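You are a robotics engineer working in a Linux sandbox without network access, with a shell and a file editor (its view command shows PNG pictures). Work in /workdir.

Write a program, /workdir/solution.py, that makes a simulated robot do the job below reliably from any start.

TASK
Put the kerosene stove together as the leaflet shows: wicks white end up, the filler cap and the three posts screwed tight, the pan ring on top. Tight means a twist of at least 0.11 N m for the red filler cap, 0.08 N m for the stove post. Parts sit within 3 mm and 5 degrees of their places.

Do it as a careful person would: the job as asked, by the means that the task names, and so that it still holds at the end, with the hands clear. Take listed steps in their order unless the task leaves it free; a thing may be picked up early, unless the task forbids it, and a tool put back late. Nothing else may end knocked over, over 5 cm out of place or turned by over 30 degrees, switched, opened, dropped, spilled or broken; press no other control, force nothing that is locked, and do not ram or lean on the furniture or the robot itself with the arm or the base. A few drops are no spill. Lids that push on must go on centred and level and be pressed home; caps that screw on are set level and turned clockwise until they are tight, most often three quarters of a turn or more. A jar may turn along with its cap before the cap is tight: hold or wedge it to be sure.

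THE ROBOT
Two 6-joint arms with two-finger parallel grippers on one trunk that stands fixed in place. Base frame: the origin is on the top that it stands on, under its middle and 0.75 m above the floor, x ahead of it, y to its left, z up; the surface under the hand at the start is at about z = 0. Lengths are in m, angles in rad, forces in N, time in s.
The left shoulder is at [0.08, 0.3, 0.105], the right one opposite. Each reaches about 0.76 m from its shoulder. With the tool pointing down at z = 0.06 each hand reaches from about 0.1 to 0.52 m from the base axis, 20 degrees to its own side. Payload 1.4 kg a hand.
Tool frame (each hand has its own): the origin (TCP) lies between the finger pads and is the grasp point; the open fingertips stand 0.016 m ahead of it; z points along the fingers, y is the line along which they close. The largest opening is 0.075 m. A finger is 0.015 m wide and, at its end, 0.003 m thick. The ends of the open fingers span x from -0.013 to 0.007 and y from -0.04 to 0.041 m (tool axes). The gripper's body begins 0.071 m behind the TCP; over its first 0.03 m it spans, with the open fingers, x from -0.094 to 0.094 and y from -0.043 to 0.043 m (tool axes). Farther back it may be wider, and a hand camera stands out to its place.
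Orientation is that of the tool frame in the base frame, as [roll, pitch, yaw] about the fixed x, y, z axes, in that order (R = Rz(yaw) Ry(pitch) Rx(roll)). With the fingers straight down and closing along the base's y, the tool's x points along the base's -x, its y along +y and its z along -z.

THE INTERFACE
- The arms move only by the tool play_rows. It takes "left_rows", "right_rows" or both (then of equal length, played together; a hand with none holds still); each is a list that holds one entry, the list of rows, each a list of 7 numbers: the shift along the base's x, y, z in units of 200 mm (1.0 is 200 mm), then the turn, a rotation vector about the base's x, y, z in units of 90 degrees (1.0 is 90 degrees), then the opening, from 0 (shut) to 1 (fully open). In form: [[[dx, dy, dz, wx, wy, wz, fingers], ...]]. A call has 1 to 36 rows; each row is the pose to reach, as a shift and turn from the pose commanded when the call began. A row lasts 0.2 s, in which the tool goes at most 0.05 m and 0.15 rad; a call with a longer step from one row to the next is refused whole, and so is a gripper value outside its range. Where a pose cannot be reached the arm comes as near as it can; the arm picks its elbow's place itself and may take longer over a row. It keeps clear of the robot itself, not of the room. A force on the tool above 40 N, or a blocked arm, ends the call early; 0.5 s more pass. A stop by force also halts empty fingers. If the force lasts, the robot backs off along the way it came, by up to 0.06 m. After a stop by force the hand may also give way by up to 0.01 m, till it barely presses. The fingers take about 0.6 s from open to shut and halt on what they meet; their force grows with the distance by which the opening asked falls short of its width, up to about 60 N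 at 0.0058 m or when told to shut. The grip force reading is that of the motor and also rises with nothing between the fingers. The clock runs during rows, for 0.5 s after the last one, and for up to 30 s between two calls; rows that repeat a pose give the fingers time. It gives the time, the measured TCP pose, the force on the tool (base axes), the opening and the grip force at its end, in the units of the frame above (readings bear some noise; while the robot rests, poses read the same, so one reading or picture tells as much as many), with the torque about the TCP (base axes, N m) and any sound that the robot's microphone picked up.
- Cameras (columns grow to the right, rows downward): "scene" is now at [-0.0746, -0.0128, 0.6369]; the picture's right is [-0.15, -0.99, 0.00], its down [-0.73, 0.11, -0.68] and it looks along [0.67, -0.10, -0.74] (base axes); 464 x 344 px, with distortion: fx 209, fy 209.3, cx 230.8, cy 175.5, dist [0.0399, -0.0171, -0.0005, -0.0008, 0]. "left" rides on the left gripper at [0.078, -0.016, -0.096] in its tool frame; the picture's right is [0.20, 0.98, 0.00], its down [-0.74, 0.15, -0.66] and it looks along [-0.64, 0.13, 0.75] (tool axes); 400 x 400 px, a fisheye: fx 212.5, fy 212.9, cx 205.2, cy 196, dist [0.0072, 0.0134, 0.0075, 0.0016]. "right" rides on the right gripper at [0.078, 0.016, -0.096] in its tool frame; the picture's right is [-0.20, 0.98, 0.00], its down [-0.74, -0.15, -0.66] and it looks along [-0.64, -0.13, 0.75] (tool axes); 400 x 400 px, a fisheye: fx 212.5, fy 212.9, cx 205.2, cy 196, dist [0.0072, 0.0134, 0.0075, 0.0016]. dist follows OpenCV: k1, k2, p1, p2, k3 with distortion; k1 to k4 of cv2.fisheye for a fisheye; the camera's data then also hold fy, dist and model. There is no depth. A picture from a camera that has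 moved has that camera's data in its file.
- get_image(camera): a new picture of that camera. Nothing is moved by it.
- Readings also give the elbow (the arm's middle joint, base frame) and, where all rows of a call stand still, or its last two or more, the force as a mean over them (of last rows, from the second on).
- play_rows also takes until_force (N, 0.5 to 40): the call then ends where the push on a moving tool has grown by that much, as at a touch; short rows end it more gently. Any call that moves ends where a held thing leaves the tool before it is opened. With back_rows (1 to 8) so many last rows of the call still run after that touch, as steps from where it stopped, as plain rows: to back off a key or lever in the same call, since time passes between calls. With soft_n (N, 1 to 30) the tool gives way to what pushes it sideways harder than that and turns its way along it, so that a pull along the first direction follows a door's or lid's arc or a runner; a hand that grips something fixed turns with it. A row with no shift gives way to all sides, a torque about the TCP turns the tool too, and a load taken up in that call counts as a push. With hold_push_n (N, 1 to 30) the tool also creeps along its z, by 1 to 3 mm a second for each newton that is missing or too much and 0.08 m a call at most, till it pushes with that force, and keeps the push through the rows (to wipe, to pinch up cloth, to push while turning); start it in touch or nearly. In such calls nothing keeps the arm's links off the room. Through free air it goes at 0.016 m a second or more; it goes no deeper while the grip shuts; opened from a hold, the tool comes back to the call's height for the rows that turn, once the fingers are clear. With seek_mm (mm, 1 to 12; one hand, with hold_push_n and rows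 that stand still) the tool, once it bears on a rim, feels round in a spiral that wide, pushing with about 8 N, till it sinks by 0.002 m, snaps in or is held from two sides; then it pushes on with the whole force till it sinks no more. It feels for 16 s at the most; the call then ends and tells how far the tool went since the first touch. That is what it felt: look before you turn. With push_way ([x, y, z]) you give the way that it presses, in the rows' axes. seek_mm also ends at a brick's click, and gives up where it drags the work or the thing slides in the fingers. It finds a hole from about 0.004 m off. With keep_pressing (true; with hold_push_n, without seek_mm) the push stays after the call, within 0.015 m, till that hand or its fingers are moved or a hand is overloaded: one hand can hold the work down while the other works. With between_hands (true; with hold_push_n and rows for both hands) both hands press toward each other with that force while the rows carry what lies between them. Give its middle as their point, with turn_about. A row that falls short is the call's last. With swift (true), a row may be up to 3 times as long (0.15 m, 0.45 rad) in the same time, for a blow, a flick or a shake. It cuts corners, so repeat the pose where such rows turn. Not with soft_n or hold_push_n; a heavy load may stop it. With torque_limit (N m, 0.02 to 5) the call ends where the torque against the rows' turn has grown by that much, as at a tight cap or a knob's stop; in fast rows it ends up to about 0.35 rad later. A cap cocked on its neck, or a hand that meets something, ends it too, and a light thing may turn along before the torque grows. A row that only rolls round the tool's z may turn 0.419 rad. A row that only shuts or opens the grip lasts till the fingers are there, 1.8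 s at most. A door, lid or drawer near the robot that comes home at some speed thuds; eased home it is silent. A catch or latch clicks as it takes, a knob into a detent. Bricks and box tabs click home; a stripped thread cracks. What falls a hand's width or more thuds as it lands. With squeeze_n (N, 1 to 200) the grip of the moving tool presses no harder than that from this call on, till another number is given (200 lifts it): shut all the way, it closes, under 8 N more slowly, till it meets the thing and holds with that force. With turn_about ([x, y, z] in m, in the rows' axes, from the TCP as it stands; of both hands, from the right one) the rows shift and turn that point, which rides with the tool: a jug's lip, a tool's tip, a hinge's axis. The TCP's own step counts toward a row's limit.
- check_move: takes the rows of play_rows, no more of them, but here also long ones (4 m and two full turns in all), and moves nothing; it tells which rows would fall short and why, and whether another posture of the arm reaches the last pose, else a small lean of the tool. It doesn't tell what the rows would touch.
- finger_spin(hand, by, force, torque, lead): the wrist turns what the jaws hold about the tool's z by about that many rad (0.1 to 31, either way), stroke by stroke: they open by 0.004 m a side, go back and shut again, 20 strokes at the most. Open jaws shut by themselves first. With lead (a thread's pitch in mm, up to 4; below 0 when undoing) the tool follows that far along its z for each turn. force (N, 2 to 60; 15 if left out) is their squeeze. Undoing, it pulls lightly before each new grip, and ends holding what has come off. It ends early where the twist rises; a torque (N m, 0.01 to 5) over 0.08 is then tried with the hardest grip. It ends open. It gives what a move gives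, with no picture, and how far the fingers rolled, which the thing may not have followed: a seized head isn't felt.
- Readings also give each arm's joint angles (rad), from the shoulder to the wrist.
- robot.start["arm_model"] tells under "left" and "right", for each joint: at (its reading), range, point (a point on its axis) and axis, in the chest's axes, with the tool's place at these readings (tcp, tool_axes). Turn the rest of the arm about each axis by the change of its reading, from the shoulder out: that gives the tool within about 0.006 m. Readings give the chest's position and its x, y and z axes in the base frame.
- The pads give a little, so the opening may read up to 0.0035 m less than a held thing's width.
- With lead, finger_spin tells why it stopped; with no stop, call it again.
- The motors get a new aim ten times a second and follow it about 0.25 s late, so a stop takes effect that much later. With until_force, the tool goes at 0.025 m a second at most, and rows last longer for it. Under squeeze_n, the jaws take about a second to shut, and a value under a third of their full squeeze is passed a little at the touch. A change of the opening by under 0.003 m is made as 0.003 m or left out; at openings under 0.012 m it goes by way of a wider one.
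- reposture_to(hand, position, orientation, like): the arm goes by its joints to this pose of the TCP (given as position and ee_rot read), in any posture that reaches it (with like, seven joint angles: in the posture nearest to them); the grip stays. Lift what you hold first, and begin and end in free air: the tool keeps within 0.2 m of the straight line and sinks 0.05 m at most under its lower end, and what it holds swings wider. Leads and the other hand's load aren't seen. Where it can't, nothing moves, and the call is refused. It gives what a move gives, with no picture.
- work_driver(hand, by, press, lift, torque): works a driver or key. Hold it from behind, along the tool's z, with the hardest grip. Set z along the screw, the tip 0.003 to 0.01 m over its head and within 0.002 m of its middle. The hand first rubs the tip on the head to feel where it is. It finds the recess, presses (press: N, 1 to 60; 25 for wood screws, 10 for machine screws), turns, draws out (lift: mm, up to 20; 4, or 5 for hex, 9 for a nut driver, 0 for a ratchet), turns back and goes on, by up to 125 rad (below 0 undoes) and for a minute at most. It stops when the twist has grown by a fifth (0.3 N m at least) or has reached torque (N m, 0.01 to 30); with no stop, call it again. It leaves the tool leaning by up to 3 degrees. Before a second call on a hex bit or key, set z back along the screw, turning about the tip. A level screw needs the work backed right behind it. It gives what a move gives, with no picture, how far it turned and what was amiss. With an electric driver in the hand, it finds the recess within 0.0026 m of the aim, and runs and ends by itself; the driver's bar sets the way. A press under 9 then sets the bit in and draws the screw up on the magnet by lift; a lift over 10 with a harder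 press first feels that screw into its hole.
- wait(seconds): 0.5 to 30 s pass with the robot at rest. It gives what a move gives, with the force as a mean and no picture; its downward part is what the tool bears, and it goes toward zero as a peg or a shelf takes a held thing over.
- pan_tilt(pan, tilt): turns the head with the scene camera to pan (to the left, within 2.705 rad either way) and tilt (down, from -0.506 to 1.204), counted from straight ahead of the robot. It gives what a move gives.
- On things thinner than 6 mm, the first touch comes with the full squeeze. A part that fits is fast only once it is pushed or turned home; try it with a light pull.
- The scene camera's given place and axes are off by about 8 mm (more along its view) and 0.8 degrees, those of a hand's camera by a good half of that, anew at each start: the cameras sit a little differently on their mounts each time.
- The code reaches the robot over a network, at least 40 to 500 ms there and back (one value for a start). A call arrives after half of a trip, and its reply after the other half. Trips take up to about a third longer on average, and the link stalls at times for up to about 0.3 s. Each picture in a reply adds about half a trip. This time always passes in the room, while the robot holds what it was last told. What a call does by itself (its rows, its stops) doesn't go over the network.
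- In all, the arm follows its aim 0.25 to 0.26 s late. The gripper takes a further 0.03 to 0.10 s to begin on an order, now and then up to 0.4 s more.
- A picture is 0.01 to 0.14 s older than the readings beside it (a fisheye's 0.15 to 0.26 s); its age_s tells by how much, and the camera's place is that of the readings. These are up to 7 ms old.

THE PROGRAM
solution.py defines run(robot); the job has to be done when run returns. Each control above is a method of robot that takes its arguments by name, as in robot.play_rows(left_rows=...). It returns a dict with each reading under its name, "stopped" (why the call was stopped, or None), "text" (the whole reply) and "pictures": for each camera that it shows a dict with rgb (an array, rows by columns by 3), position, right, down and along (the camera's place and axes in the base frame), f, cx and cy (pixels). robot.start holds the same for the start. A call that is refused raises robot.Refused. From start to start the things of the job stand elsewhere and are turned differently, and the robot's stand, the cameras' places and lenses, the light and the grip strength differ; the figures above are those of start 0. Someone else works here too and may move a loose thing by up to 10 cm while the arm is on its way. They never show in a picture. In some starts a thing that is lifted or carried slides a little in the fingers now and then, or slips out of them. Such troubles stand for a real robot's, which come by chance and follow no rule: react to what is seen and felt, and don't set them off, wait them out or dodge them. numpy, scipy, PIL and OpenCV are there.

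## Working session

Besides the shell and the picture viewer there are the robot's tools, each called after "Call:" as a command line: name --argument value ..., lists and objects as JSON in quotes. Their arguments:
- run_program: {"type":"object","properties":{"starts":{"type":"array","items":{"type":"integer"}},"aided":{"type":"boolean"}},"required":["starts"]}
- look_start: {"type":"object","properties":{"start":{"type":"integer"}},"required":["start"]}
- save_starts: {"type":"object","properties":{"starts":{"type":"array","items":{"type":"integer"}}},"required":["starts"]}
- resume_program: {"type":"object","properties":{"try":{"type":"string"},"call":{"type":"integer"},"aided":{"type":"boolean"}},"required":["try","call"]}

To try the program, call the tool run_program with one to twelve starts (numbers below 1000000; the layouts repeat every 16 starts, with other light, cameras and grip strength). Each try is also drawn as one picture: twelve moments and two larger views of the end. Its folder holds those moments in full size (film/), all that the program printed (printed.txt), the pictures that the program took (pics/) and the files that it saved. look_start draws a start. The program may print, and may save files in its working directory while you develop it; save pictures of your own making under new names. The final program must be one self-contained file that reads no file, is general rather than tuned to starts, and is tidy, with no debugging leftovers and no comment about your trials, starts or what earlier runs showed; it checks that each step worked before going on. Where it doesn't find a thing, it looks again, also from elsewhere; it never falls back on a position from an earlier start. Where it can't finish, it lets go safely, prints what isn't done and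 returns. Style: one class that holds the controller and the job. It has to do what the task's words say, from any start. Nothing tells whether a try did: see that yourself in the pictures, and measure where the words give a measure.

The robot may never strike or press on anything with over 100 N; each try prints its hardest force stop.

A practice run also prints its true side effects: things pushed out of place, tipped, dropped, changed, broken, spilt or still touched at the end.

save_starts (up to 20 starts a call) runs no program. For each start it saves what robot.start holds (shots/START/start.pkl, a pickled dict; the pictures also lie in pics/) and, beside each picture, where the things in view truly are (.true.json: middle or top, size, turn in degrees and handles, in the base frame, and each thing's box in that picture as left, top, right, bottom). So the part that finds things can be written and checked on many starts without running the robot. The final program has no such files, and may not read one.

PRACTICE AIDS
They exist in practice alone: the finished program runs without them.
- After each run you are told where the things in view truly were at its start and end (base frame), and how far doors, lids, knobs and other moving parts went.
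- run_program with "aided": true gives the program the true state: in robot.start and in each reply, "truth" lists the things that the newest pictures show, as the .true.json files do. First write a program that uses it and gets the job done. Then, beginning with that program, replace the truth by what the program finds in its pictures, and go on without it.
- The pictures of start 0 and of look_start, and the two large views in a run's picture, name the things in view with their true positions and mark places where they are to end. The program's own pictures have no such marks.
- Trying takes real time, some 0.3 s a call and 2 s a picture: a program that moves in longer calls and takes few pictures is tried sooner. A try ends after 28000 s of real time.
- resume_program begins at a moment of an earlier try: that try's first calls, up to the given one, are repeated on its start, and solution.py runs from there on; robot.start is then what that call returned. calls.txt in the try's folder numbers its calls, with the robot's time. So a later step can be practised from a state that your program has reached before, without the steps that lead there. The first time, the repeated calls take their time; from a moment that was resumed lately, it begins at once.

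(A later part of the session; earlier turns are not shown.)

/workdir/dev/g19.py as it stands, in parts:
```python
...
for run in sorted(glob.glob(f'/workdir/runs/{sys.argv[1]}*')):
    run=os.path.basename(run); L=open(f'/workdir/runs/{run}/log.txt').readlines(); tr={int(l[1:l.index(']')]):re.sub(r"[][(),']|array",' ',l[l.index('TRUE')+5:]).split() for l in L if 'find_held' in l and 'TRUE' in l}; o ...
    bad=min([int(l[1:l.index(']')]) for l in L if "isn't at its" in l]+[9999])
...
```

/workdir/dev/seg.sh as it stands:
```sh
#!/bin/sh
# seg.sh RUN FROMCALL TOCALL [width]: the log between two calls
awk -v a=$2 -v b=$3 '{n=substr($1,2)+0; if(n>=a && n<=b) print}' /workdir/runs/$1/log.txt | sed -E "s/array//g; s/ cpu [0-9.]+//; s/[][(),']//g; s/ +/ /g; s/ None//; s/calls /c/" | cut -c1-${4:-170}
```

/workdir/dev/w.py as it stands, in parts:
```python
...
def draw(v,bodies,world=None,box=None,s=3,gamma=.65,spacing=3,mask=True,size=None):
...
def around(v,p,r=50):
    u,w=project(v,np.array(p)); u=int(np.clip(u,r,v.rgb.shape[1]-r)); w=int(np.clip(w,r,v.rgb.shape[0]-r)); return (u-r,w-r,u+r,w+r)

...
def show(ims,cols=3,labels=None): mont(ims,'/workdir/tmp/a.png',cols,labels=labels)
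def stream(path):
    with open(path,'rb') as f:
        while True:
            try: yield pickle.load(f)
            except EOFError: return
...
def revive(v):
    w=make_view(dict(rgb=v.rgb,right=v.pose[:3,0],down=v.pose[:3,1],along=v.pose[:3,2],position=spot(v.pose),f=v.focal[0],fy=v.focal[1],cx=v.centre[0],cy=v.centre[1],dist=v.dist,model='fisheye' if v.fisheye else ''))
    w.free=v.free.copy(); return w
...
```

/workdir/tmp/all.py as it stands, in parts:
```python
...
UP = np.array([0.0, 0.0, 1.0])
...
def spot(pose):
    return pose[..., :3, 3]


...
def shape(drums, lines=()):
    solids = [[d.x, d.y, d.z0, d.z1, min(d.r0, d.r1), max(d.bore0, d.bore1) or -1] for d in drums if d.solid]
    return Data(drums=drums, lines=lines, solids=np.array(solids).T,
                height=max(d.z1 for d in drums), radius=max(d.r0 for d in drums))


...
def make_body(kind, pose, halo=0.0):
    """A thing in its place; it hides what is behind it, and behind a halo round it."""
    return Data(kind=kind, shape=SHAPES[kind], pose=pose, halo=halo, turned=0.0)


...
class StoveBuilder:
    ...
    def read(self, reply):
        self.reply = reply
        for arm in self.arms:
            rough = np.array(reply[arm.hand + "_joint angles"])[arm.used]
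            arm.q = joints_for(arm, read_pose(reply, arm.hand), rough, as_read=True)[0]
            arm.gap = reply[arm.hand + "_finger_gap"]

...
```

```bash
cd /workdir && for s in 32 33 34 35 37 38 39 41 43 44 47; do grep "SEAT post\|SEAT shield\|SEAT ring" runs/015_start$s/log.txt | sed -E "s/array//g; s/[][(),']//g; s/ +/ /g; s/ tank .*//; s/^/$s /" | cut -c1-150; done
```

```text
32 406 SEAT post reg 125/164 UNSURE9/9 cert 0.59 -0.6 2.6 -1.6 -0. -0.1 0.2 TRUE 90. -1. 64 tilt 0 yaw -110.0
32 462 SEAT post reg 275/366 234/290 cert 0.65 -0.6 -0.4 -1.8 0.1 -0.2 0.2 TRUE -43. 79. 64 tilt 0 yaw -83.0
32 515 SEAT post reg 204/267 272/409 cert 0.57 2.1 0.3 -2.9 -0.1 0.3 -15.9 TRUE -48. -76. 64 tilt 0 yaw -111.0
32 545 SEAT shield reg UNSURE105/364 284/524 cert 0.50 5. -1.5 0.7 0.3 0.2 0. TRUE 0. 0. 100 tilt 0 yaw -53.0
32 589 SEAT shield reg 352/579 UNSURE102/318 cert 0.65 -3.6 -7. 1.7 3.8 -0.1 0. TRUE -2. -12. 98 tilt 4 yaw -65.0
32 640 SEAT shield reg 331/579 UNSURE121/313 cert 0.68 -2.7 -0.3 -2.1 -0.4 0.7 -0. TRUE 0. 0. 100 tilt 0 yaw -33.0
32 721 SEAT ring reg 203/311 72/114 cert 0.51 1.2 1.1 -1.5 -1.1 -0.1 0. TRUE 0. 1. 202 tilt 0 yaw 28.0
33 426 SEAT post reg 166/207 UNSURE10/11 cert 0.69 -0.6 0.5 -0.9 0. -0.2 -1.3 TRUE 90. 0. 64 tilt 0 yaw -110.0
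33 484 SEAT post reg 270/358 193/242 cert 0.64 0.1 -1.3 -1.8 -0.1 -0.2 -1.5 TRUE -46. 77. 64 tilt 0 yaw -82.0
33 539 SEAT post reg 258/341 307/446 cert 0.56 1.3 -0.6 -2.4 -0.3 0.2 -13.1 TRUE -45. -78. 64 tilt 0 yaw -98.0
33 567 SEAT shield reg UNSURE158/415 293/520 cert 0.64 1.1 0.7 0.1 0.1 0.5 -0. TRUE 0. 0. 100 tilt 0 yaw -62.0
33 601 SEAT ring reg 191/286 66/119 cert 0.59 -0.9 -0.6 -3. 0.9 0.9 -0. TRUE 0. 0. 202 tilt 0 yaw -90.0
34 415 SEAT post reg UNSURE28/49 122/170 cert 0.69 0.8 1.6 -1.9 0.2 0.2 -0.3 TRUE 90. -1. 64 tilt 0 yaw -71.0
34 483 SEAT post reg 321/379 174/235 cert 0.62 0. -0.1 -1.8 0. -0.1 0.8 TRUE -44. 79. 64 tilt 0 yaw -80.0
34 565 SEAT post reg 302/364 306/442 cert 0.59 6.7 3.3 -2.9 0.9 -0.9 -12.1 TRUE -46. -77. 64 tilt 0 yaw -100.0
34 635 SEAT post reg 298/364 312/433 cert 0.58 6.1 2.9 -4.1 -0.2 0.3 -10.8 TRUE -47. -77. 64 tilt 0 yaw -100.0
34 732 SEAT post reg 304/363 320/446 cert 0.60 0.5 -1.4 -1.5 0.3 -0.4 -11.4 TRUE -48. -76. 64 tilt 0 yaw -101.0
34 762 SEAT shield reg UNSURE88/294 378/673 cert 0.53 0.1 0.1 0.5 -0.1 0.5 -0. TRUE 0. 0. 100 tilt 0 yaw -66.0
34 789 SEAT ring reg 94/185 66/127 cert 0.59 -0.8 1.7 -5. 0.9 -0. 0. TRUE 0. 1. 202 tilt 0 yaw -92.0
35 469 SEAT post reg UNSURE35/61 136/189 cert 0.68 0.4 1.5 -1.1 0.1 0.2 57.9 TRUE 90. 0. 64 tilt 0 yaw -72.0
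35 555 SEAT post reg 215/279 120/141 cert 0.63 -0.5 -0.7 -0.9 -0.4 -0.4 2. TRUE -43. 79. 64 tilt 0 yaw -89.0
35 640 SEAT post reg 76/93 192/260 cert 0.62 -1.1 0.7 -0.7 0.5 -0.4 -1.6 TRUE -46. -77. 64 tilt 0 yaw -83.0
35 668 SEAT shield reg UNSURE123/331 342/505 cert 0.54 -0.2 1.6 0.3 -0.3 -0.3 -0. TRUE 0. 0. 100 tilt 0 yaw -55.0
35 1007 SEAT ring reg 132/224 65/116 cert 0.48 0.9 -1.9 -3.5 -0.3 1.1 -0. TRUE 0. 0. 202 tilt 0 yaw -90.0
37 413 SEAT post reg UNSURE27/58 127/170 cert 0.65 1.3 2.6 -1.3 -0. 0.1 -0.5 TRUE 90. -1. 64 tilt 0 yaw -70.0
37 471 SEAT post reg 300/391 186/235 cert 0.60 -0.9 -0.7 -1.9 -0. -0.2 -1.4 TRUE -44. 78. 64 tilt 0 yaw -82.0
37 559 SEAT post reg 287/350 341/449 cert 0.54 2.2 0.4 -2.3 0. 0.1 -12.9 TRUE -48. -76. 64 tilt 0 yaw -100.0
37 588 SEAT shield reg UNSURE184/437 UNSURE298/632 cert 0.53 1.2 0.4 -0.1 0. 0.4 -0. TRUE 0. 0. 100 tilt 0 yaw -51.0
37 622 SEAT ring reg 110/189 80/127 cert 0.54 1.9 1.9 0. -0.3 -0.1 -0. TRUE 1. 1. 202 tilt 0 yaw -91.0
38 485 SEAT post reg 122/172 UNSURE12/12 cert 0.62 -0.2 0.6 -2. 0.1 -0.3 -3.2 TRUE 90. 0. 64 tilt 0 yaw -112.0
38 546 SEAT post reg 246/354 187/250 cert 0.53 -1. -0.1 -1.3 -0. -0.2 -6. TRUE -44. 78. 64 tilt 0 yaw -71.0
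38 628 SEAT post reg 213/287 253/414 cert 0.53 2.8 -0.4 -2.6 -0.4 0.4 -15.2 TRUE -47. -77. 64 tilt 0 yaw -98.0
38 671 SEAT shield reg UNSURE84/272 308/563 cert 0.58 0.4 0.6 0.1 -0.1 0.3 -0. TRUE 0. 0. 100 tilt 0 yaw -52.0
38 702 SEAT ring reg 156/254 UNSURE57/121 cert 0.55 -0.6 2.4 -1.8 -0.6 -0.8 0. TRUE 1. 1. 202 tilt 0 yaw -91.0
39 495 SEAT post reg 58/76 134/164 cert 0.69 -0.9 -1. -1.3 -0.1 0.5 -1.8 TRUE 90. 0. 64 tilt 0 yaw -70.0
39 555 SEAT post reg 290/372 186/224 cert 0.63 -1.1 -0.8 -1.9 -0.1 -0.1 -0.8 TRUE -44. 79. 64 tilt 0 yaw -80.0
39 616 SEAT post reg 299/354 328/440 cert 0.62 1.5 -1. -1.9 0.1 -0.3 -10.9 TRUE -47. -77. 64 tilt 0 yaw -101.0
39 658 SEAT shield reg UNSURE159/361 341/535 cert 0.66 1.4 0.8 -0.3 0.1 0.4 -0. TRUE 0. 0. 100 tilt 0 yaw -51.0
39 692 SEAT ring reg 97/190 78/117 cert 0.52 0.3 1.7 0.5 0.1 0. 0. TRUE 1. 0. 202 tilt 0 yaw -91.0
41 442 SEAT post reg 144/179 UNSURE10/10 cert 0.62 -0.3 1.3 -1.8 -0.1 -0.2 1.7 TRUE 90. 1. 64 tilt 0 yaw -107.0
41 500 SEAT post reg 293/358 182/239 cert 0.59 -0.5 -0. -1.9 -0.3 -0.2 -5.4 TRUE -45. 78. 64 tilt 0 yaw -80.0
41 589 SEAT post reg 86/105 162/241 cert 0.67 -0.6 1.2 -0.9 0.5 -0.4 -3.8 TRUE -45. -78. 64 tilt 0 yaw -82.0
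43 374 SEAT post reg UNSURE45/62 98/131 cert 0.66 0.6 -2.1 -3.9 0.2 0. 59.8 TRUE 90. -1. 64 tilt 0 yaw -82.0
43 456 SEAT post reg 161/203 113/129 cert 0.63 0.4 -0. -0.8 -0.4 -0.5 1.7 TRUE -43. 79. 64 tilt 0 yaw -89.0
44 443 SEAT post reg UNSURE22/32 86/136 cert 0.66 0.9 1.8 -1.8 0.1 0.1 0.3 TRUE 90. 0. 64 tilt 0 yaw -62.0
44 522 SEAT post reg 197/296 101/117 cert 0.62 -0.9 -1.3 -0.7 -0.4 -0.5 -1.1 TRUE -44. 78. 64 tilt 0 yaw -91.0
44 579 SEAT post reg 295/407 292/423 cert 0.56 4.6 2. -5.1 -0.8 0.8 -15.7 TRUE -46. -78. 64 tilt 0 yaw -99.0
44 631 SEAT post reg 303/404 316/433 cert 0.57 5.8 2.5 -4.1 0. 0.1 -13.3 TRUE -47. -76. 64 tilt 0 yaw -100.0
44 770 SEAT post reg 297/403 329/458 cert 0.59 6.4 3.4 -2.8 1.1 -1. -12.3 TRUE -47. -77. 64 tilt 0 yaw -100.0
44 826 SEAT post reg 299/402 329/447 cert 0.57 5.8 2.5 -3.9 -0.1 0.1 -13.4 TRUE -46. -77. 64 tilt 0 yaw -100.0
47 366 SEAT post reg UNSURE28/44 102/127 cert 0.73 1.5 -0.2 -1.5 0.2 0.3 -2.5 TRUE 89. -6. 64 tilt 0 yaw -74.0
47 458 SEAT post reg 166/206 130/166 cert 0.61 2. 1.5 -2.5 -0.3 -0.2 5.9 TRUE -40. 81. 64 tilt 0 yaw -77.0
47 540 SEAT post reg 188/220 352/449 cert 0.60 1.3 -0.8 -2.6 -0.1 -0.1 -11.3 TRUE -51. -74. 64 tilt 0 yaw -94.0
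47 568 SEAT shield reg UNSURE148/400 329/569 cert 0.52 1.7 2.1 0.5 0.3 0.4 0. TRUE 0. 0. 100 tilt 0 yaw -65.0
47 611 SEAT ring reg 206/292 UNSURE55/115 cert 0.53 2.3 -1.3 -2.3 -0.5 -0.5 -0. TRUE 0. 0. 202 tilt 0 yaw -94.0
```

```bash
cd /workdir && cat > dev/g14.py <<'EOF'
# overlay pictures: run:call ...
exec(open('/workdir/dev/w.py').read())
ims=[]; lab=[]
for a in sys.argv[1:]:
  run,want=a.split(':'); want=[int(x) for x in want.split(',')]
  for n,tag,views,bodies,world in stream(f'/workdir/runs/{run}/views.pkl'):
    if n in want:
        bodies=[make_body(x.kind,x.pose) for x in bodies]; world=[make_body(x.kind,x.pose) for x in world]; b=bodies[0]
        world=[x for x in world if not(x.kind==b.kind and np.linalg.norm(spot(x.pose)-spot(b.pose))<.01)]
        for v in views[:2]:
            v=revive(v); v.rgb=v.rgb*(0.7+0.3*v.free[...,None]); c=spot(b.pose)+UP*b.shape.height/2; r=int(np.clip(1.5*max(b.shape.radius,b.shape.height/2)*212/np.linalg.norm(c-spot(v.pose))+25,45,190))
            ims.append(draw(v,bodies+[world[0]],bodies+world,around(v,c,r),size=640 if len(sys.argv)<4 else 500,spacing=5)); lab.append(f'{run[9:]} {n} {tag}')
show(ims,2 if len(ims)<=4 else 3,lab)
EOF
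python3 dev/g14.py 015_start34:565 015_start44:579
```

```text
(no output)
```

View /workdir/tmp/a.png

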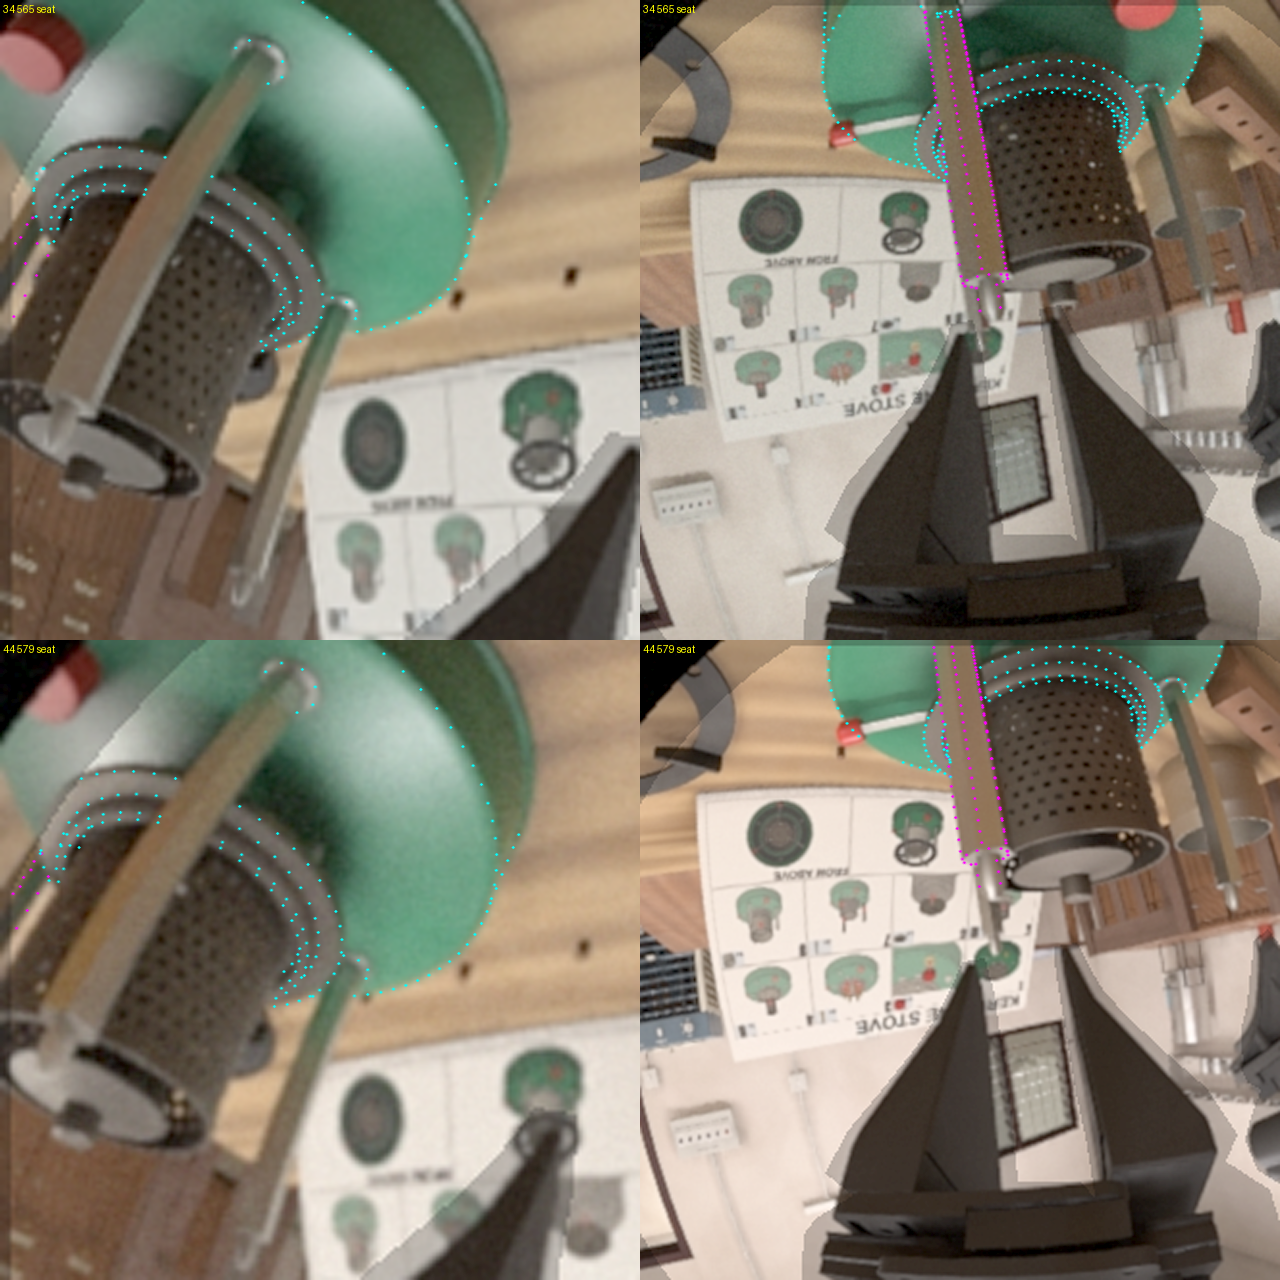

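```bash
cd /workdir && python3 dev/g14.py 015_start36:355,361 && dev/seg.sh 015_start35 668 790 150 | grep -v "travel\|set_fing"; dev/seg.sh 015_start38 350 440 150 | grep "find_held\|PRINT\|PICK post" | tail -14
```

```text
668 SEAT shield reg UNSURE123/331 342/505 cert 0.54 -0.2 1.6 0.3 -0.3 -0.3 -0. TRUE 0. 0. 100 tilt 0 yaw -55.0 tank 0.32 0.002 -91.0 mine 329.1 4.7 -0
668 checkpoint step14
668 === PICK ring right score 1.77 pitch 40 az 61 60 sweep 0 124.1 -273. -0. t 1691.8
671 glide c1 right True -0.3 1.2 -0.4 -0.6 0.6 0.5
671 settle c0 -0.4 1.2 1.5 -0.6 0.6 0.5
672 picked cert 0.67 124.5 -275.1 1.1 0. -0. 0.9 gap 0.0036 TRUE 120. -277. 0 tilt 0 
673 lift c1 right 0.045 z 0.059
678 glide c1 right True 0.9 0.3 -6.9 -0.5 1.1 -0. 
680 find_held c2 reg 90/116 73/114 116/137 146 191 157 259 at 2. -0.2 228.7 -0.4 0.4 -1. pinch 28.7 51.4 15.5 TRUE 4. 0. 223 tilt 1 
681 glide c1 right True 2.5 0.3 -8.9 -0.9 1.1 -0.5
685 settle c4 0.1 -0.3 -2.8 -0. 1.1 -0.3
687 find_held c2 reg 65/108 113/135 152 191 164 257 at -3.7 -2.6 226. 1.4 -0.4 -0.1 pinch 28.9 51.1 15.4 TRUE -2. -3. 222 tilt 1 
688 settle c1 -0.2 0.3 0.4 0.2 0.3 -0. 
690 glide c1 right True -1.1 0.7 4.9 0.8 -0.1 0.1
692 find_held c2 reg UNSURE19/55 68/77 140 188 130 246 at -2.6 3.7 204.3 0.5 -0.7 0.5 pinch 31.1 48. 15.9 TRUE 1. 0. 202 tilt 0 
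693 glide c1 right True -1.8 0.5 1.3 0.2 -0.4 0.1
695 find_held c2 reg 83/114 120/141 136 191 152 262 at -0.5 -1.2 235.6 0.4 0.1 0. pinch 29.3 50.4 15.4 TRUE 1. -2. 232 tilt 0 
705 settle c10 0.5 0.2 5.9 -1.2 1.7 -0. 
707 find_held c2 reg 86/116 123/142 141 193 142 264 at -3.7 -2.4 239.9 0.9 0.2 -0.9 pinch 29.4 49.5 15.6 TRUE -2. -5. 235 tilt 1 
717 settle c10 -0.5 0.8 6.2 -1.2 1.9 0.1
719 find_held c2 reg 85/112 122/142 137 195 136 266 at -4.2 -2.5 240.2 0.8 0.4 -0.1 pinch 29.6 48.5 15.8 TRUE -2. -7. 235 tilt 0 
729 settle c10 0.1 0.2 6.8 -1.1 1.9 -0. 
731 find_held c2 reg 82/111 116/142 131 195 137 266 at -4.1 -2.6 240.8 0.7 0.1 -0.2 pinch 29.4 48.3 15.9 TRUE -2. -7. 236 tilt 0 
741 settle c10 0.3 0.1 7.9 -1.4 1.5 -0.1
743 glide c1 right True 0.5 3.5 13.6 2.2 -1.2 0.1
745 find_held c2 reg 46/78 91/100 90 195 137 260 at -2. 6.4 216.4 -1.8 1.6 -0.4 pinch 30.9 45.2 16.2 TRUE 2. -1. 207 tilt 2 
746 glide c1 right True -0.8 1.7 -3.3 -0. 0.7 0.3
748 find_held c2 reg 65/105 127/145 105 195 155 264 at 0.3 -0.7 230.3 -0.4 0.2 0.6 pinch 29.2 46.9 16. TRUE 2. -6. 225 tilt 0 
758 settle c10 0.4 -0.1 3.8 -1.3 1.1 0.1
760 find_held c2 reg 81/103 126/142 107 189 144 258 at -2.4 -8. 232.8 -0.1 -1.2 1.1 pinch 29.7 49.7 15.6 TRUE -1. -10. 228 tilt 1 
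767 settle c7 -0.2 -0.3 4.6 -0.3 1.1 0. 
769 find_held c2 reg 90/106 121/140 101 190 144 264 at -4. -4.6 236.9 1.7 -0.7 0. pinch 29. 50.1 15.5 TRUE -3. -7. 230 tilt 2 
774 settle c5 -0. -0.1 3. -0.3 1.2 -0. 
776 glide c1 right True 0.3 1.5 11.4 1.5 -0.9 0.1
778 find_held c2 reg 60/71 82/98 103 186 153 252 at -2.5 1.3 214.7 -2.1 1.4 0.3 pinch 31.5 48.4 15.7 TRUE 1. -2. 207 tilt 2 
779 glide c1 right True -1.4 1.6 -7.5 -0.6 0.9 0.3
781 find_held c2 reg 87/104 121/140 115 187 150 260 at -0.6 1.3 227.1 -0.5 1.2 0.6 pinch 30.6 49.4 15.6 TRUE 2. -1. 222 tilt 1 
358 find_held c2 reg UNSURE43/53 206/282 115 131 139 148 at 89.4 0. 80.7 -0.2 0.7 40.3 pinch -3.5 0.9 123.7 TRUE 91. -3. 83 tilt 1 
369 find_held c2 reg 50/60 203/275 111 127 113 142 at 90.3 -7.7 73.6 0.5 -0.6 36.2 pinch -4. 0.8 123.7 TRUE 89. -3. 76 tilt 0 
372 find_held c2 reg UNSURE40/48 212/294 112 144 96 145 at 89.7 -2.9 89.9 -0.1 -0.5 39.7 pinch -2.5 0.8 123.5 TRUE 89. 2. 91 tilt 1 
376 find_held c2 reg UNSURE35/42 221/292 99 123 123 148 at 89.6 1. 89.2 0.9 -0.3 38.7 pinch -2.8 0.7 123.5 TRUE 89. 5. 90 tilt 0 
381 find_held c2 reg UNSURE42/54 203/277 85 103 112 148 at 89.5 0.7 73.9 0.5 0. 39.8 pinch -3.5 0.7 123.5 TRUE 89. 5. 76 tilt 0 
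384 find_held c2 reg UNSURE36/46 216/292 113 136 112 146 at 87.5 -1.7 88.5 0.2 -0.2 40. pinch -2.4 0.5 123.4 TRUE 87. 4. 90 tilt 1 
387 find_held c2 reg UNSURE36/43 219/292 109 139 99 147 at 90.1 0. 89.7 0.2 -0.5 40.5 pinch -3.2 0.6 123.5 TRUE 89. 5. 91 tilt 0 
392 find_held c2 reg 46/54 199/274 102 119 98 146 at 89.9 -0.3 75.1 0.4 -0.7 40. pinch -3.4 0.7 123.7 TRUE 89. 5. 76 tilt 0 
395 find_held c2 reg UNSURE35/42 216/292 113 138 120 147 at 90.6 0.2 89.7 0.3 -0.5 40.1 pinch -3.1 0.6 123.7 TRUE 90. 6. 91 tilt 1 
399 find_held c2 reg UNSURE40/49 209/274 85 103 127 149 at 90.7 1. 74.7 0.2 -0.2 40.3 pinch -3.6 0.7 123.9 TRUE 90. 6. 76 tilt 1 
399 PRINT the post wont go on
412 find_held c2 reg UNSURE32/38 220/293 UNSURE35/43 198/278 92 107 100 131 at 89.4 -1.2 84.4 -0.5 1.5 39.8 pinch -3.3 0.7 121.2 TRUE 91. -2. 84 tilt 
419 find_held c2 reg UNSURE37/43 210/284 92 103 109 133 at 89.8 -0.5 84. -0.6 1.5 39.7 pinch -3.5 0.7 120.7 TRUE 91. -1. 83 tilt 1 
427 find_held c2 reg UNSURE42/51 187/263 65 73 107 134 at 90.1 0.9 69.5 0. 0.1 39.8 pinch -2.5 0.6 120.4 TRUE 90. -1. 69 tilt 0 
```

View /workdir/tmp/a.png

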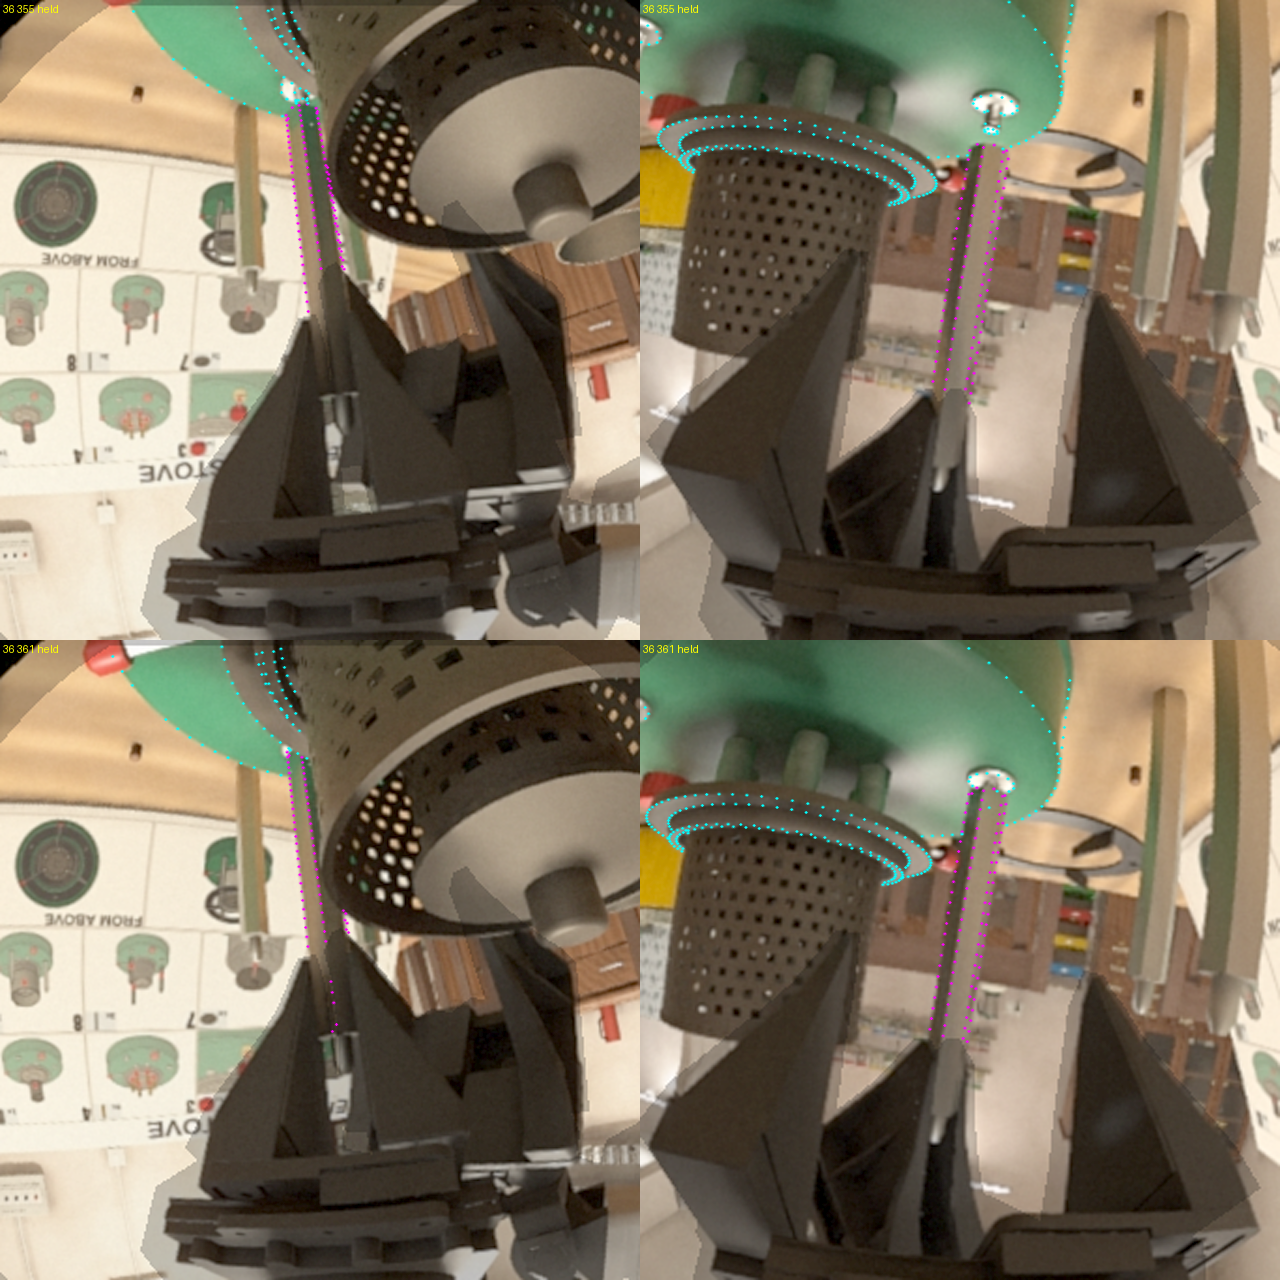

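```bash
cd /workdir && wc -l src/*.py && cat build.sh && cat src/a_geom.py src/b_shapes.py
```

```text
  154 src/a_geom.py
   79 src/b_shapes.py
  189 src/c_fit.py
  148 src/d_arm.py
  133 src/e_find.py
   45 src/f_parts.py
  197 src/g_move.py
  151 src/h_look.py
  179 src/i_hand.py
  117 src/j_job.py
 1392 total
#!/bin/sh
# build.sh [experiment file]: joins src/ into solution.py, with the dev harness if an experiment is named
cd /workdir
if [ -n "$1" ]; then cat src/[a-z]_*.py dev/harness.py "$1" > solution.py; else cat src/[a-z]_*.py > solution.py; fi
python3 -m py_compile solution.py && rm -rf __pycache__
"""Assembles the kerosene stove in the leaflet's order, guided by outlines matched in the cameras' pictures."""
from types import SimpleNamespace as Data

import cv2
import numpy as np
from scipy.linalg import block_diag
from scipy.optimize import least_squares
from scipy.spatial.distance import cdist
from scipy.spatial.transform import Rotation

DEG = np.pi / 180
UP = np.array([0.0, 0.0, 1.0])
AXES = np.eye(6)


# Poses are 4 x 4 matrices. A move is a shift followed by a rotation vector, both in the base's axes.

def unit(v):
    return v / (np.linalg.norm(v, axis=-1, keepdims=True) + 1e-12)


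def polar(radius, angle, z=0.0):
    return np.stack(np.broadcast_arrays(radius * np.cos(angle), radius * np.sin(angle), z), -1)


def turn(rotvec):
    rotvec = np.array(rotvec, float)
    return Rotation.from_rotvec(rotvec.reshape(-1, 3)).as_matrix().reshape(rotvec.shape + (3,))


def make_pose(place=(0, 0, 0), rot=np.eye(3)):
    pose = np.zeros(np.broadcast_shapes(np.shape(place)[:-1], np.shape(rot)[:-2]) + (4, 4))
    pose[..., :3, :3], pose[..., :3, 3], pose[..., 3, 3] = rot, place, 1
    return pose


def yawed(angle, place=(0, 0, 0)):
    return make_pose(place, turn(np.multiply.outer(angle, UP)))


def pointing(place, heading, pitch):
    """The tool's pose with the fingers pointing down and leaning by the pitch toward the heading."""
    return yawed(heading, place) @ make_pose(rot=turn(np.multiply.outer(np.pi - np.asarray(pitch), [0, 1, 0])))


def spot(pose):
    return pose[..., :3, 3]


def yaw_of(pose):
    return np.arctan2(pose[..., 1, 0], pose[..., 0, 0])


def inverse(pose):
    return np.linalg.inv(pose)


def placed(pose, points):
    return points @ np.swapaxes(pose[..., :3, :3], -1, -2) + (spot(pose) if pose.ndim == 2 else spot(pose)[..., None, :])


def within(pose, points):
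    return (points - spot(pose)) @ pose[:3, :3]


def moved(pose, move):
    move = np.asarray(move, float)
    return make_pose(spot(pose) + move[..., :3], turn(move[..., 3:]) @ pose[..., :3, :3])


def raised(pose, height):
    return moved(pose, np.multiply.outer(height, AXES[2]))


def move_between(start, end):
    rot = end[..., :3, :3] @ np.swapaxes(start[..., :3, :3], -1, -2)
    rotvec = Rotation.from_matrix(rot.reshape(-1, 3, 3)).as_rotvec().reshape(rot.shape[:-1])
    return np.concatenate([spot(end) - spot(start), rotvec], -1)


def grid(*axes):
    """All sums of steps along the given axes; each is (a move, half range, step)."""
    moves = np.zeros((1, 6))
    for way, span, step in axes:
        n = int(round(span / step))
        moves = (moves[:, None] + np.outer(np.arange(-n, n + 1) * step, way)).reshape(-1, 6)
    return moves


# Pictures

def camera_pose(picture):
    axes = np.array([picture["right"], picture["down"], picture["along"]], float).T
    return make_pose(picture["position"], Rotation.from_matrix(axes).as_matrix())


def make_view(picture):
    """A picture with its camera's pose, and maps of its edges (grain), its brass and what the robot leaves free."""
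    rgb = np.asarray(picture["rgb"], np.float32)
    view = Data(pose=camera_pose(picture), rgb=rgb, smooth=cv2.GaussianBlur(rgb, (0, 0), 0.6),
                focal=np.array([picture["f"], picture["fy"]]), centre=np.array([picture["cx"], picture["cy"]]),
                dist=np.array(picture["dist"]), fisheye=picture["model"] == "fisheye")
    soft = np.sqrt(cv2.GaussianBlur(rgb, (0, 0), 0.8) + 8) * 20
    gx, gy = cv2.Sobel(soft, cv2.CV_32F, 1, 0) / 8, cv2.Sobel(soft, cv2.CV_32F, 0, 1) / 8
    xx, yy, xy = (gx * gx).sum(2), (gy * gy).sum(2), (gx * gy).sum(2)
    view.grain = np.dstack([xx - yy, 2 * xy]) / (xx + yy + 40)[..., None]
    yellow, blue = view.smooth[..., :2].min(2), view.smooth[..., 2]
    view.brass = np.clip(((yellow - blue) / (yellow + blue + 10) - 0.2) / 0.3, 0, 1)
    view.free = np.zeros(rgb.shape[:2], np.uint8)
    view.free[3:-3, 3:-3] = 1
    if view.fisheye:
        v, u = np.indices(view.free.shape)
        view.free[np.hypot(u - view.centre[0], v - view.centre[1]) > 1.07 * view.focal[0]] = 0
    return view


def to_pixels(view, local):
    k = view.dist
    if view.fisheye:
        r = np.hypot(local[..., 0], local[..., 1]) + 1e-12
        t = np.minimum(np.arctan2(r, local[..., 2]), 1.7)
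        s = t * t
        flat = local[..., :2] * (t * (1 + s * (k[0] + s * (k[1] + s * (k[2] + s * k[3])))) / r)[..., None]
    else:
        depth = np.maximum(local[..., 2], 0.45 * np.hypot(local[..., 0], local[..., 1]) + 1e-6)
        x, y = local[..., 0] / depth, local[..., 1] / depth
        s = x * x + y * y
        g = 1 + s * (k[0] + s * (k[1] + s * k[4]))
        flat = np.stack([x * g + 2 * k[2] * x * y + k[3] * (s + 2 * x * x),
                         y * g + k[2] * (s + 2 * y * y) + 2 * k[3] * x * y], -1)
    return flat * view.focal + view.centre


def project(view, points):
    return to_pixels(view, within(view.pose, points))


def sample(image, pixels, how=cv2.INTER_LINEAR):
    flat = np.asarray(pixels, np.float32).reshape(-1, 2)
    padded = np.vstack([flat, np.zeros((1024 - len(flat) % 1024, 2), np.float32)]).reshape(-1, 1024, 2)
    values = cv2.remap(image, padded, None, how).reshape((-1,) + image.shape[2:])
    return values[:len(flat)].reshape(np.shape(pixels)[:-1] + image.shape[2:])


def in_sight(view, points):
    return sample(view.free, project(view, points), cv2.INTER_NEAREST) > 0


def cover(view, corners):
    """Marks what a convex piece of the robot hides in a picture."""
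    local = within(view.pose, corners)
    local = local[unit(local)[:, 2] > 0.2]
    if len(local) > 2:
        cv2.fillConvexPoly(view.free, cv2.convexHull(np.round(to_pixels(view, local)).astype(np.int32)), 0)


# The parts. Each frame has its origin under the middle of the part and its z along the part's axis.

def drum(z0, z1, r0, r1=None, bore=(0, 0), at=(0, 0), edges="bts", solid=True):
    """An upright cone or tube; edges names those that show: bottom, top, sides, inner top (i), inner bottom (j)."""
    return Data(x=at[0], y=at[1], z0=z0, z1=z1, r0=r0, r1=r1 or r0, bore0=bore[0], bore1=bore[1], edges=edges, solid=solid)


def shape(drums, lines=()):
    solids = [[d.x, d.y, d.z0, d.z1, min(d.r0, d.r1), max(d.bore0, d.bore1) or -1] for d in drums if d.solid]
    return Data(drums=drums, lines=lines, solids=np.array(solids).T,
                height=max(d.z1 for d in drums), radius=max(d.r0 for d in drums))


def fin_lines(angle):
    corners = [(0.045, 0.022), (0.104, 0.022), (0.104, 0.003)]
    side = polar(0.002, angle + np.pi / 2)
    return [(polar(a[0], angle, a[1]) + s * side, polar(b[0], angle, b[1]) + s * side)
            for a, b in zip(corners, corners[1:]) for s in (-1, 1)]


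WICK_HOLES = polar(0.0365, np.arange(6) * 60 * DEG, 0.100)
STUDS = polar(0.090, np.arange(3) * 120 * DEG, 0.0636)
NECK = polar(0.097, np.pi, 0.072)
LEVER = -50 * DEG
FINS = np.array([60, 180, 300]) * DEG
HEXAGON = polar(0.00866, np.arange(7) * 60 * DEG)
SHAPES = {
    "tank": shape([drum(0, 0.056, 0.1183, edges="ts"), drum(0.056, 0.061, 0.085, edges=""),
                   drum(0.061, 0.097, 0.043, edges=""), drum(0.097, 0.100, 0.068, edges="t"),
                   drum(0.100, 0.107, 0.058, 0.056, bore=(0.0504, 0.0527), edges="btij"),
                   drum(0.100, 0.109, 0.0245, 0.0215, edges="bt"),
                   drum(0.060, 0.072, 0.0116, bore=(0.0086, 0.0086), at=NECK, edges="tis")]
                  + [drum(0.099, 0.100, 0.0056, at=p, edges="t", solid=False) for p in WICK_HOLES]
                  + [drum(0.060, 0.0636, 0.010, at=p, edges="t") for p in STUDS]
                  + [drum(0.0636, 0.0765, 0.003, at=p, edges="ts") for p in STUDS]
                  + [drum(0.074, 0.088, 0.007, at=polar(r, LEVER), edges="") for r in (0.08, 0.093, 0.106, 0.118)]),
    "cap": shape([drum(0, 0.016, 0.015, 0.0147)]),
    "wick": shape([drum(0, 0.052, 0.0047, edges="bs"), drum(0.052, 0.060, 0.0042, edges="ts")]),
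    "narrow": shape([drum(0, 0.0845, 0.0265, bore=(0.0253, 0.0253), edges="si"), drum(0, 0.0845, 0.0274, edges="bt", solid=False)]),
    "wide": shape([drum(0, 0.0846, 0.048, bore=(0.047, 0.047), edges="si"), drum(0, 0.0846, 0.0489, edges="bt", solid=False)]),
    "shield": shape([drum(0, 0.094, 0.0618, bore=(0.0592, 0.0592), edges="btsi")]),
    "spreader": shape([drum(0, 0.008, 0.024, edges=""), drum(0.008, 0.010, 0.0308, edges="t"),
                       drum(0.013, 0.025, 0.0068)]),
    "post": shape([drum(0, 0.140, 0.0075, edges=""), drum(0.140, 0.152, 0.0035, edges="s")],
                  [(corner, corner + 0.14 * UP) for corner in HEXAGON[:6]]
                  + [(a + z * UP, b + z * UP) for a, b in zip(HEXAGON, HEXAGON[1:]) for z in (0, 0.14)]),
    "ring": shape([drum(0, 0.003, 0.1043, bore=(0.0747, 0.0747), edges="ti")]
                  + [drum(0, 0.003, 0.0042, at=p, edges="t", solid=False) for p in STUDS],
                  [line for angle in FINS for line in fin_lines(angle)]),
    "rack": shape([drum(0, 0.049, 0.022, edges="")]),
}


def make_body(kind, pose, halo=0.0):
    """A thing in its place; it hides what is behind it, and behind a halo round it."""
    return Data(kind=kind, shape=SHAPES[kind], pose=pose, halo=halo, turned=0.0)


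def distance_to(bodies, points):
    """How far each point is from the nearest of the bodies; only distances under some 6 cm are exact."""
    least = np.full(len(points), 1.0)
    for body in bodies:
        local = within(body.pose, points)
        near = (np.hypot(local[:, 0], local[:, 1]) < body.shape.radius + 0.08) & (local[:, 2] < body.shape.height + 0.08)
        x, y, z0, z1, outer, bore = body.shape.solids[:, :, None]
        r, z = np.hypot(local[near, 0] - x, local[near, 1] - y), local[near, 2]
        a, b = np.maximum(r - outer, bore - r), np.maximum(z - z1, z0 - z)
        gap = np.hypot(np.maximum(a, 0), np.maximum(b, 0)) + np.minimum(np.maximum(a, b), 0)
        least[near] = np.minimum(least[near], gap.min(0))
    return least


def skin(kind):
    """Points on a part's surface, each with a radius of nothing."""
    points = [polar(d.r0, np.linspace(0, 2 * np.pi, int(4 + d.r0 * 300), endpoint=False), z) for d in SHAPES[kind].drums
              if d.solid for z in np.linspace(d.z0, d.z1, int(2 + (d.z1 - d.z0) / 0.04))]
    return np.pad(np.vstack(points), ((0, 0), (0, 1)))
```

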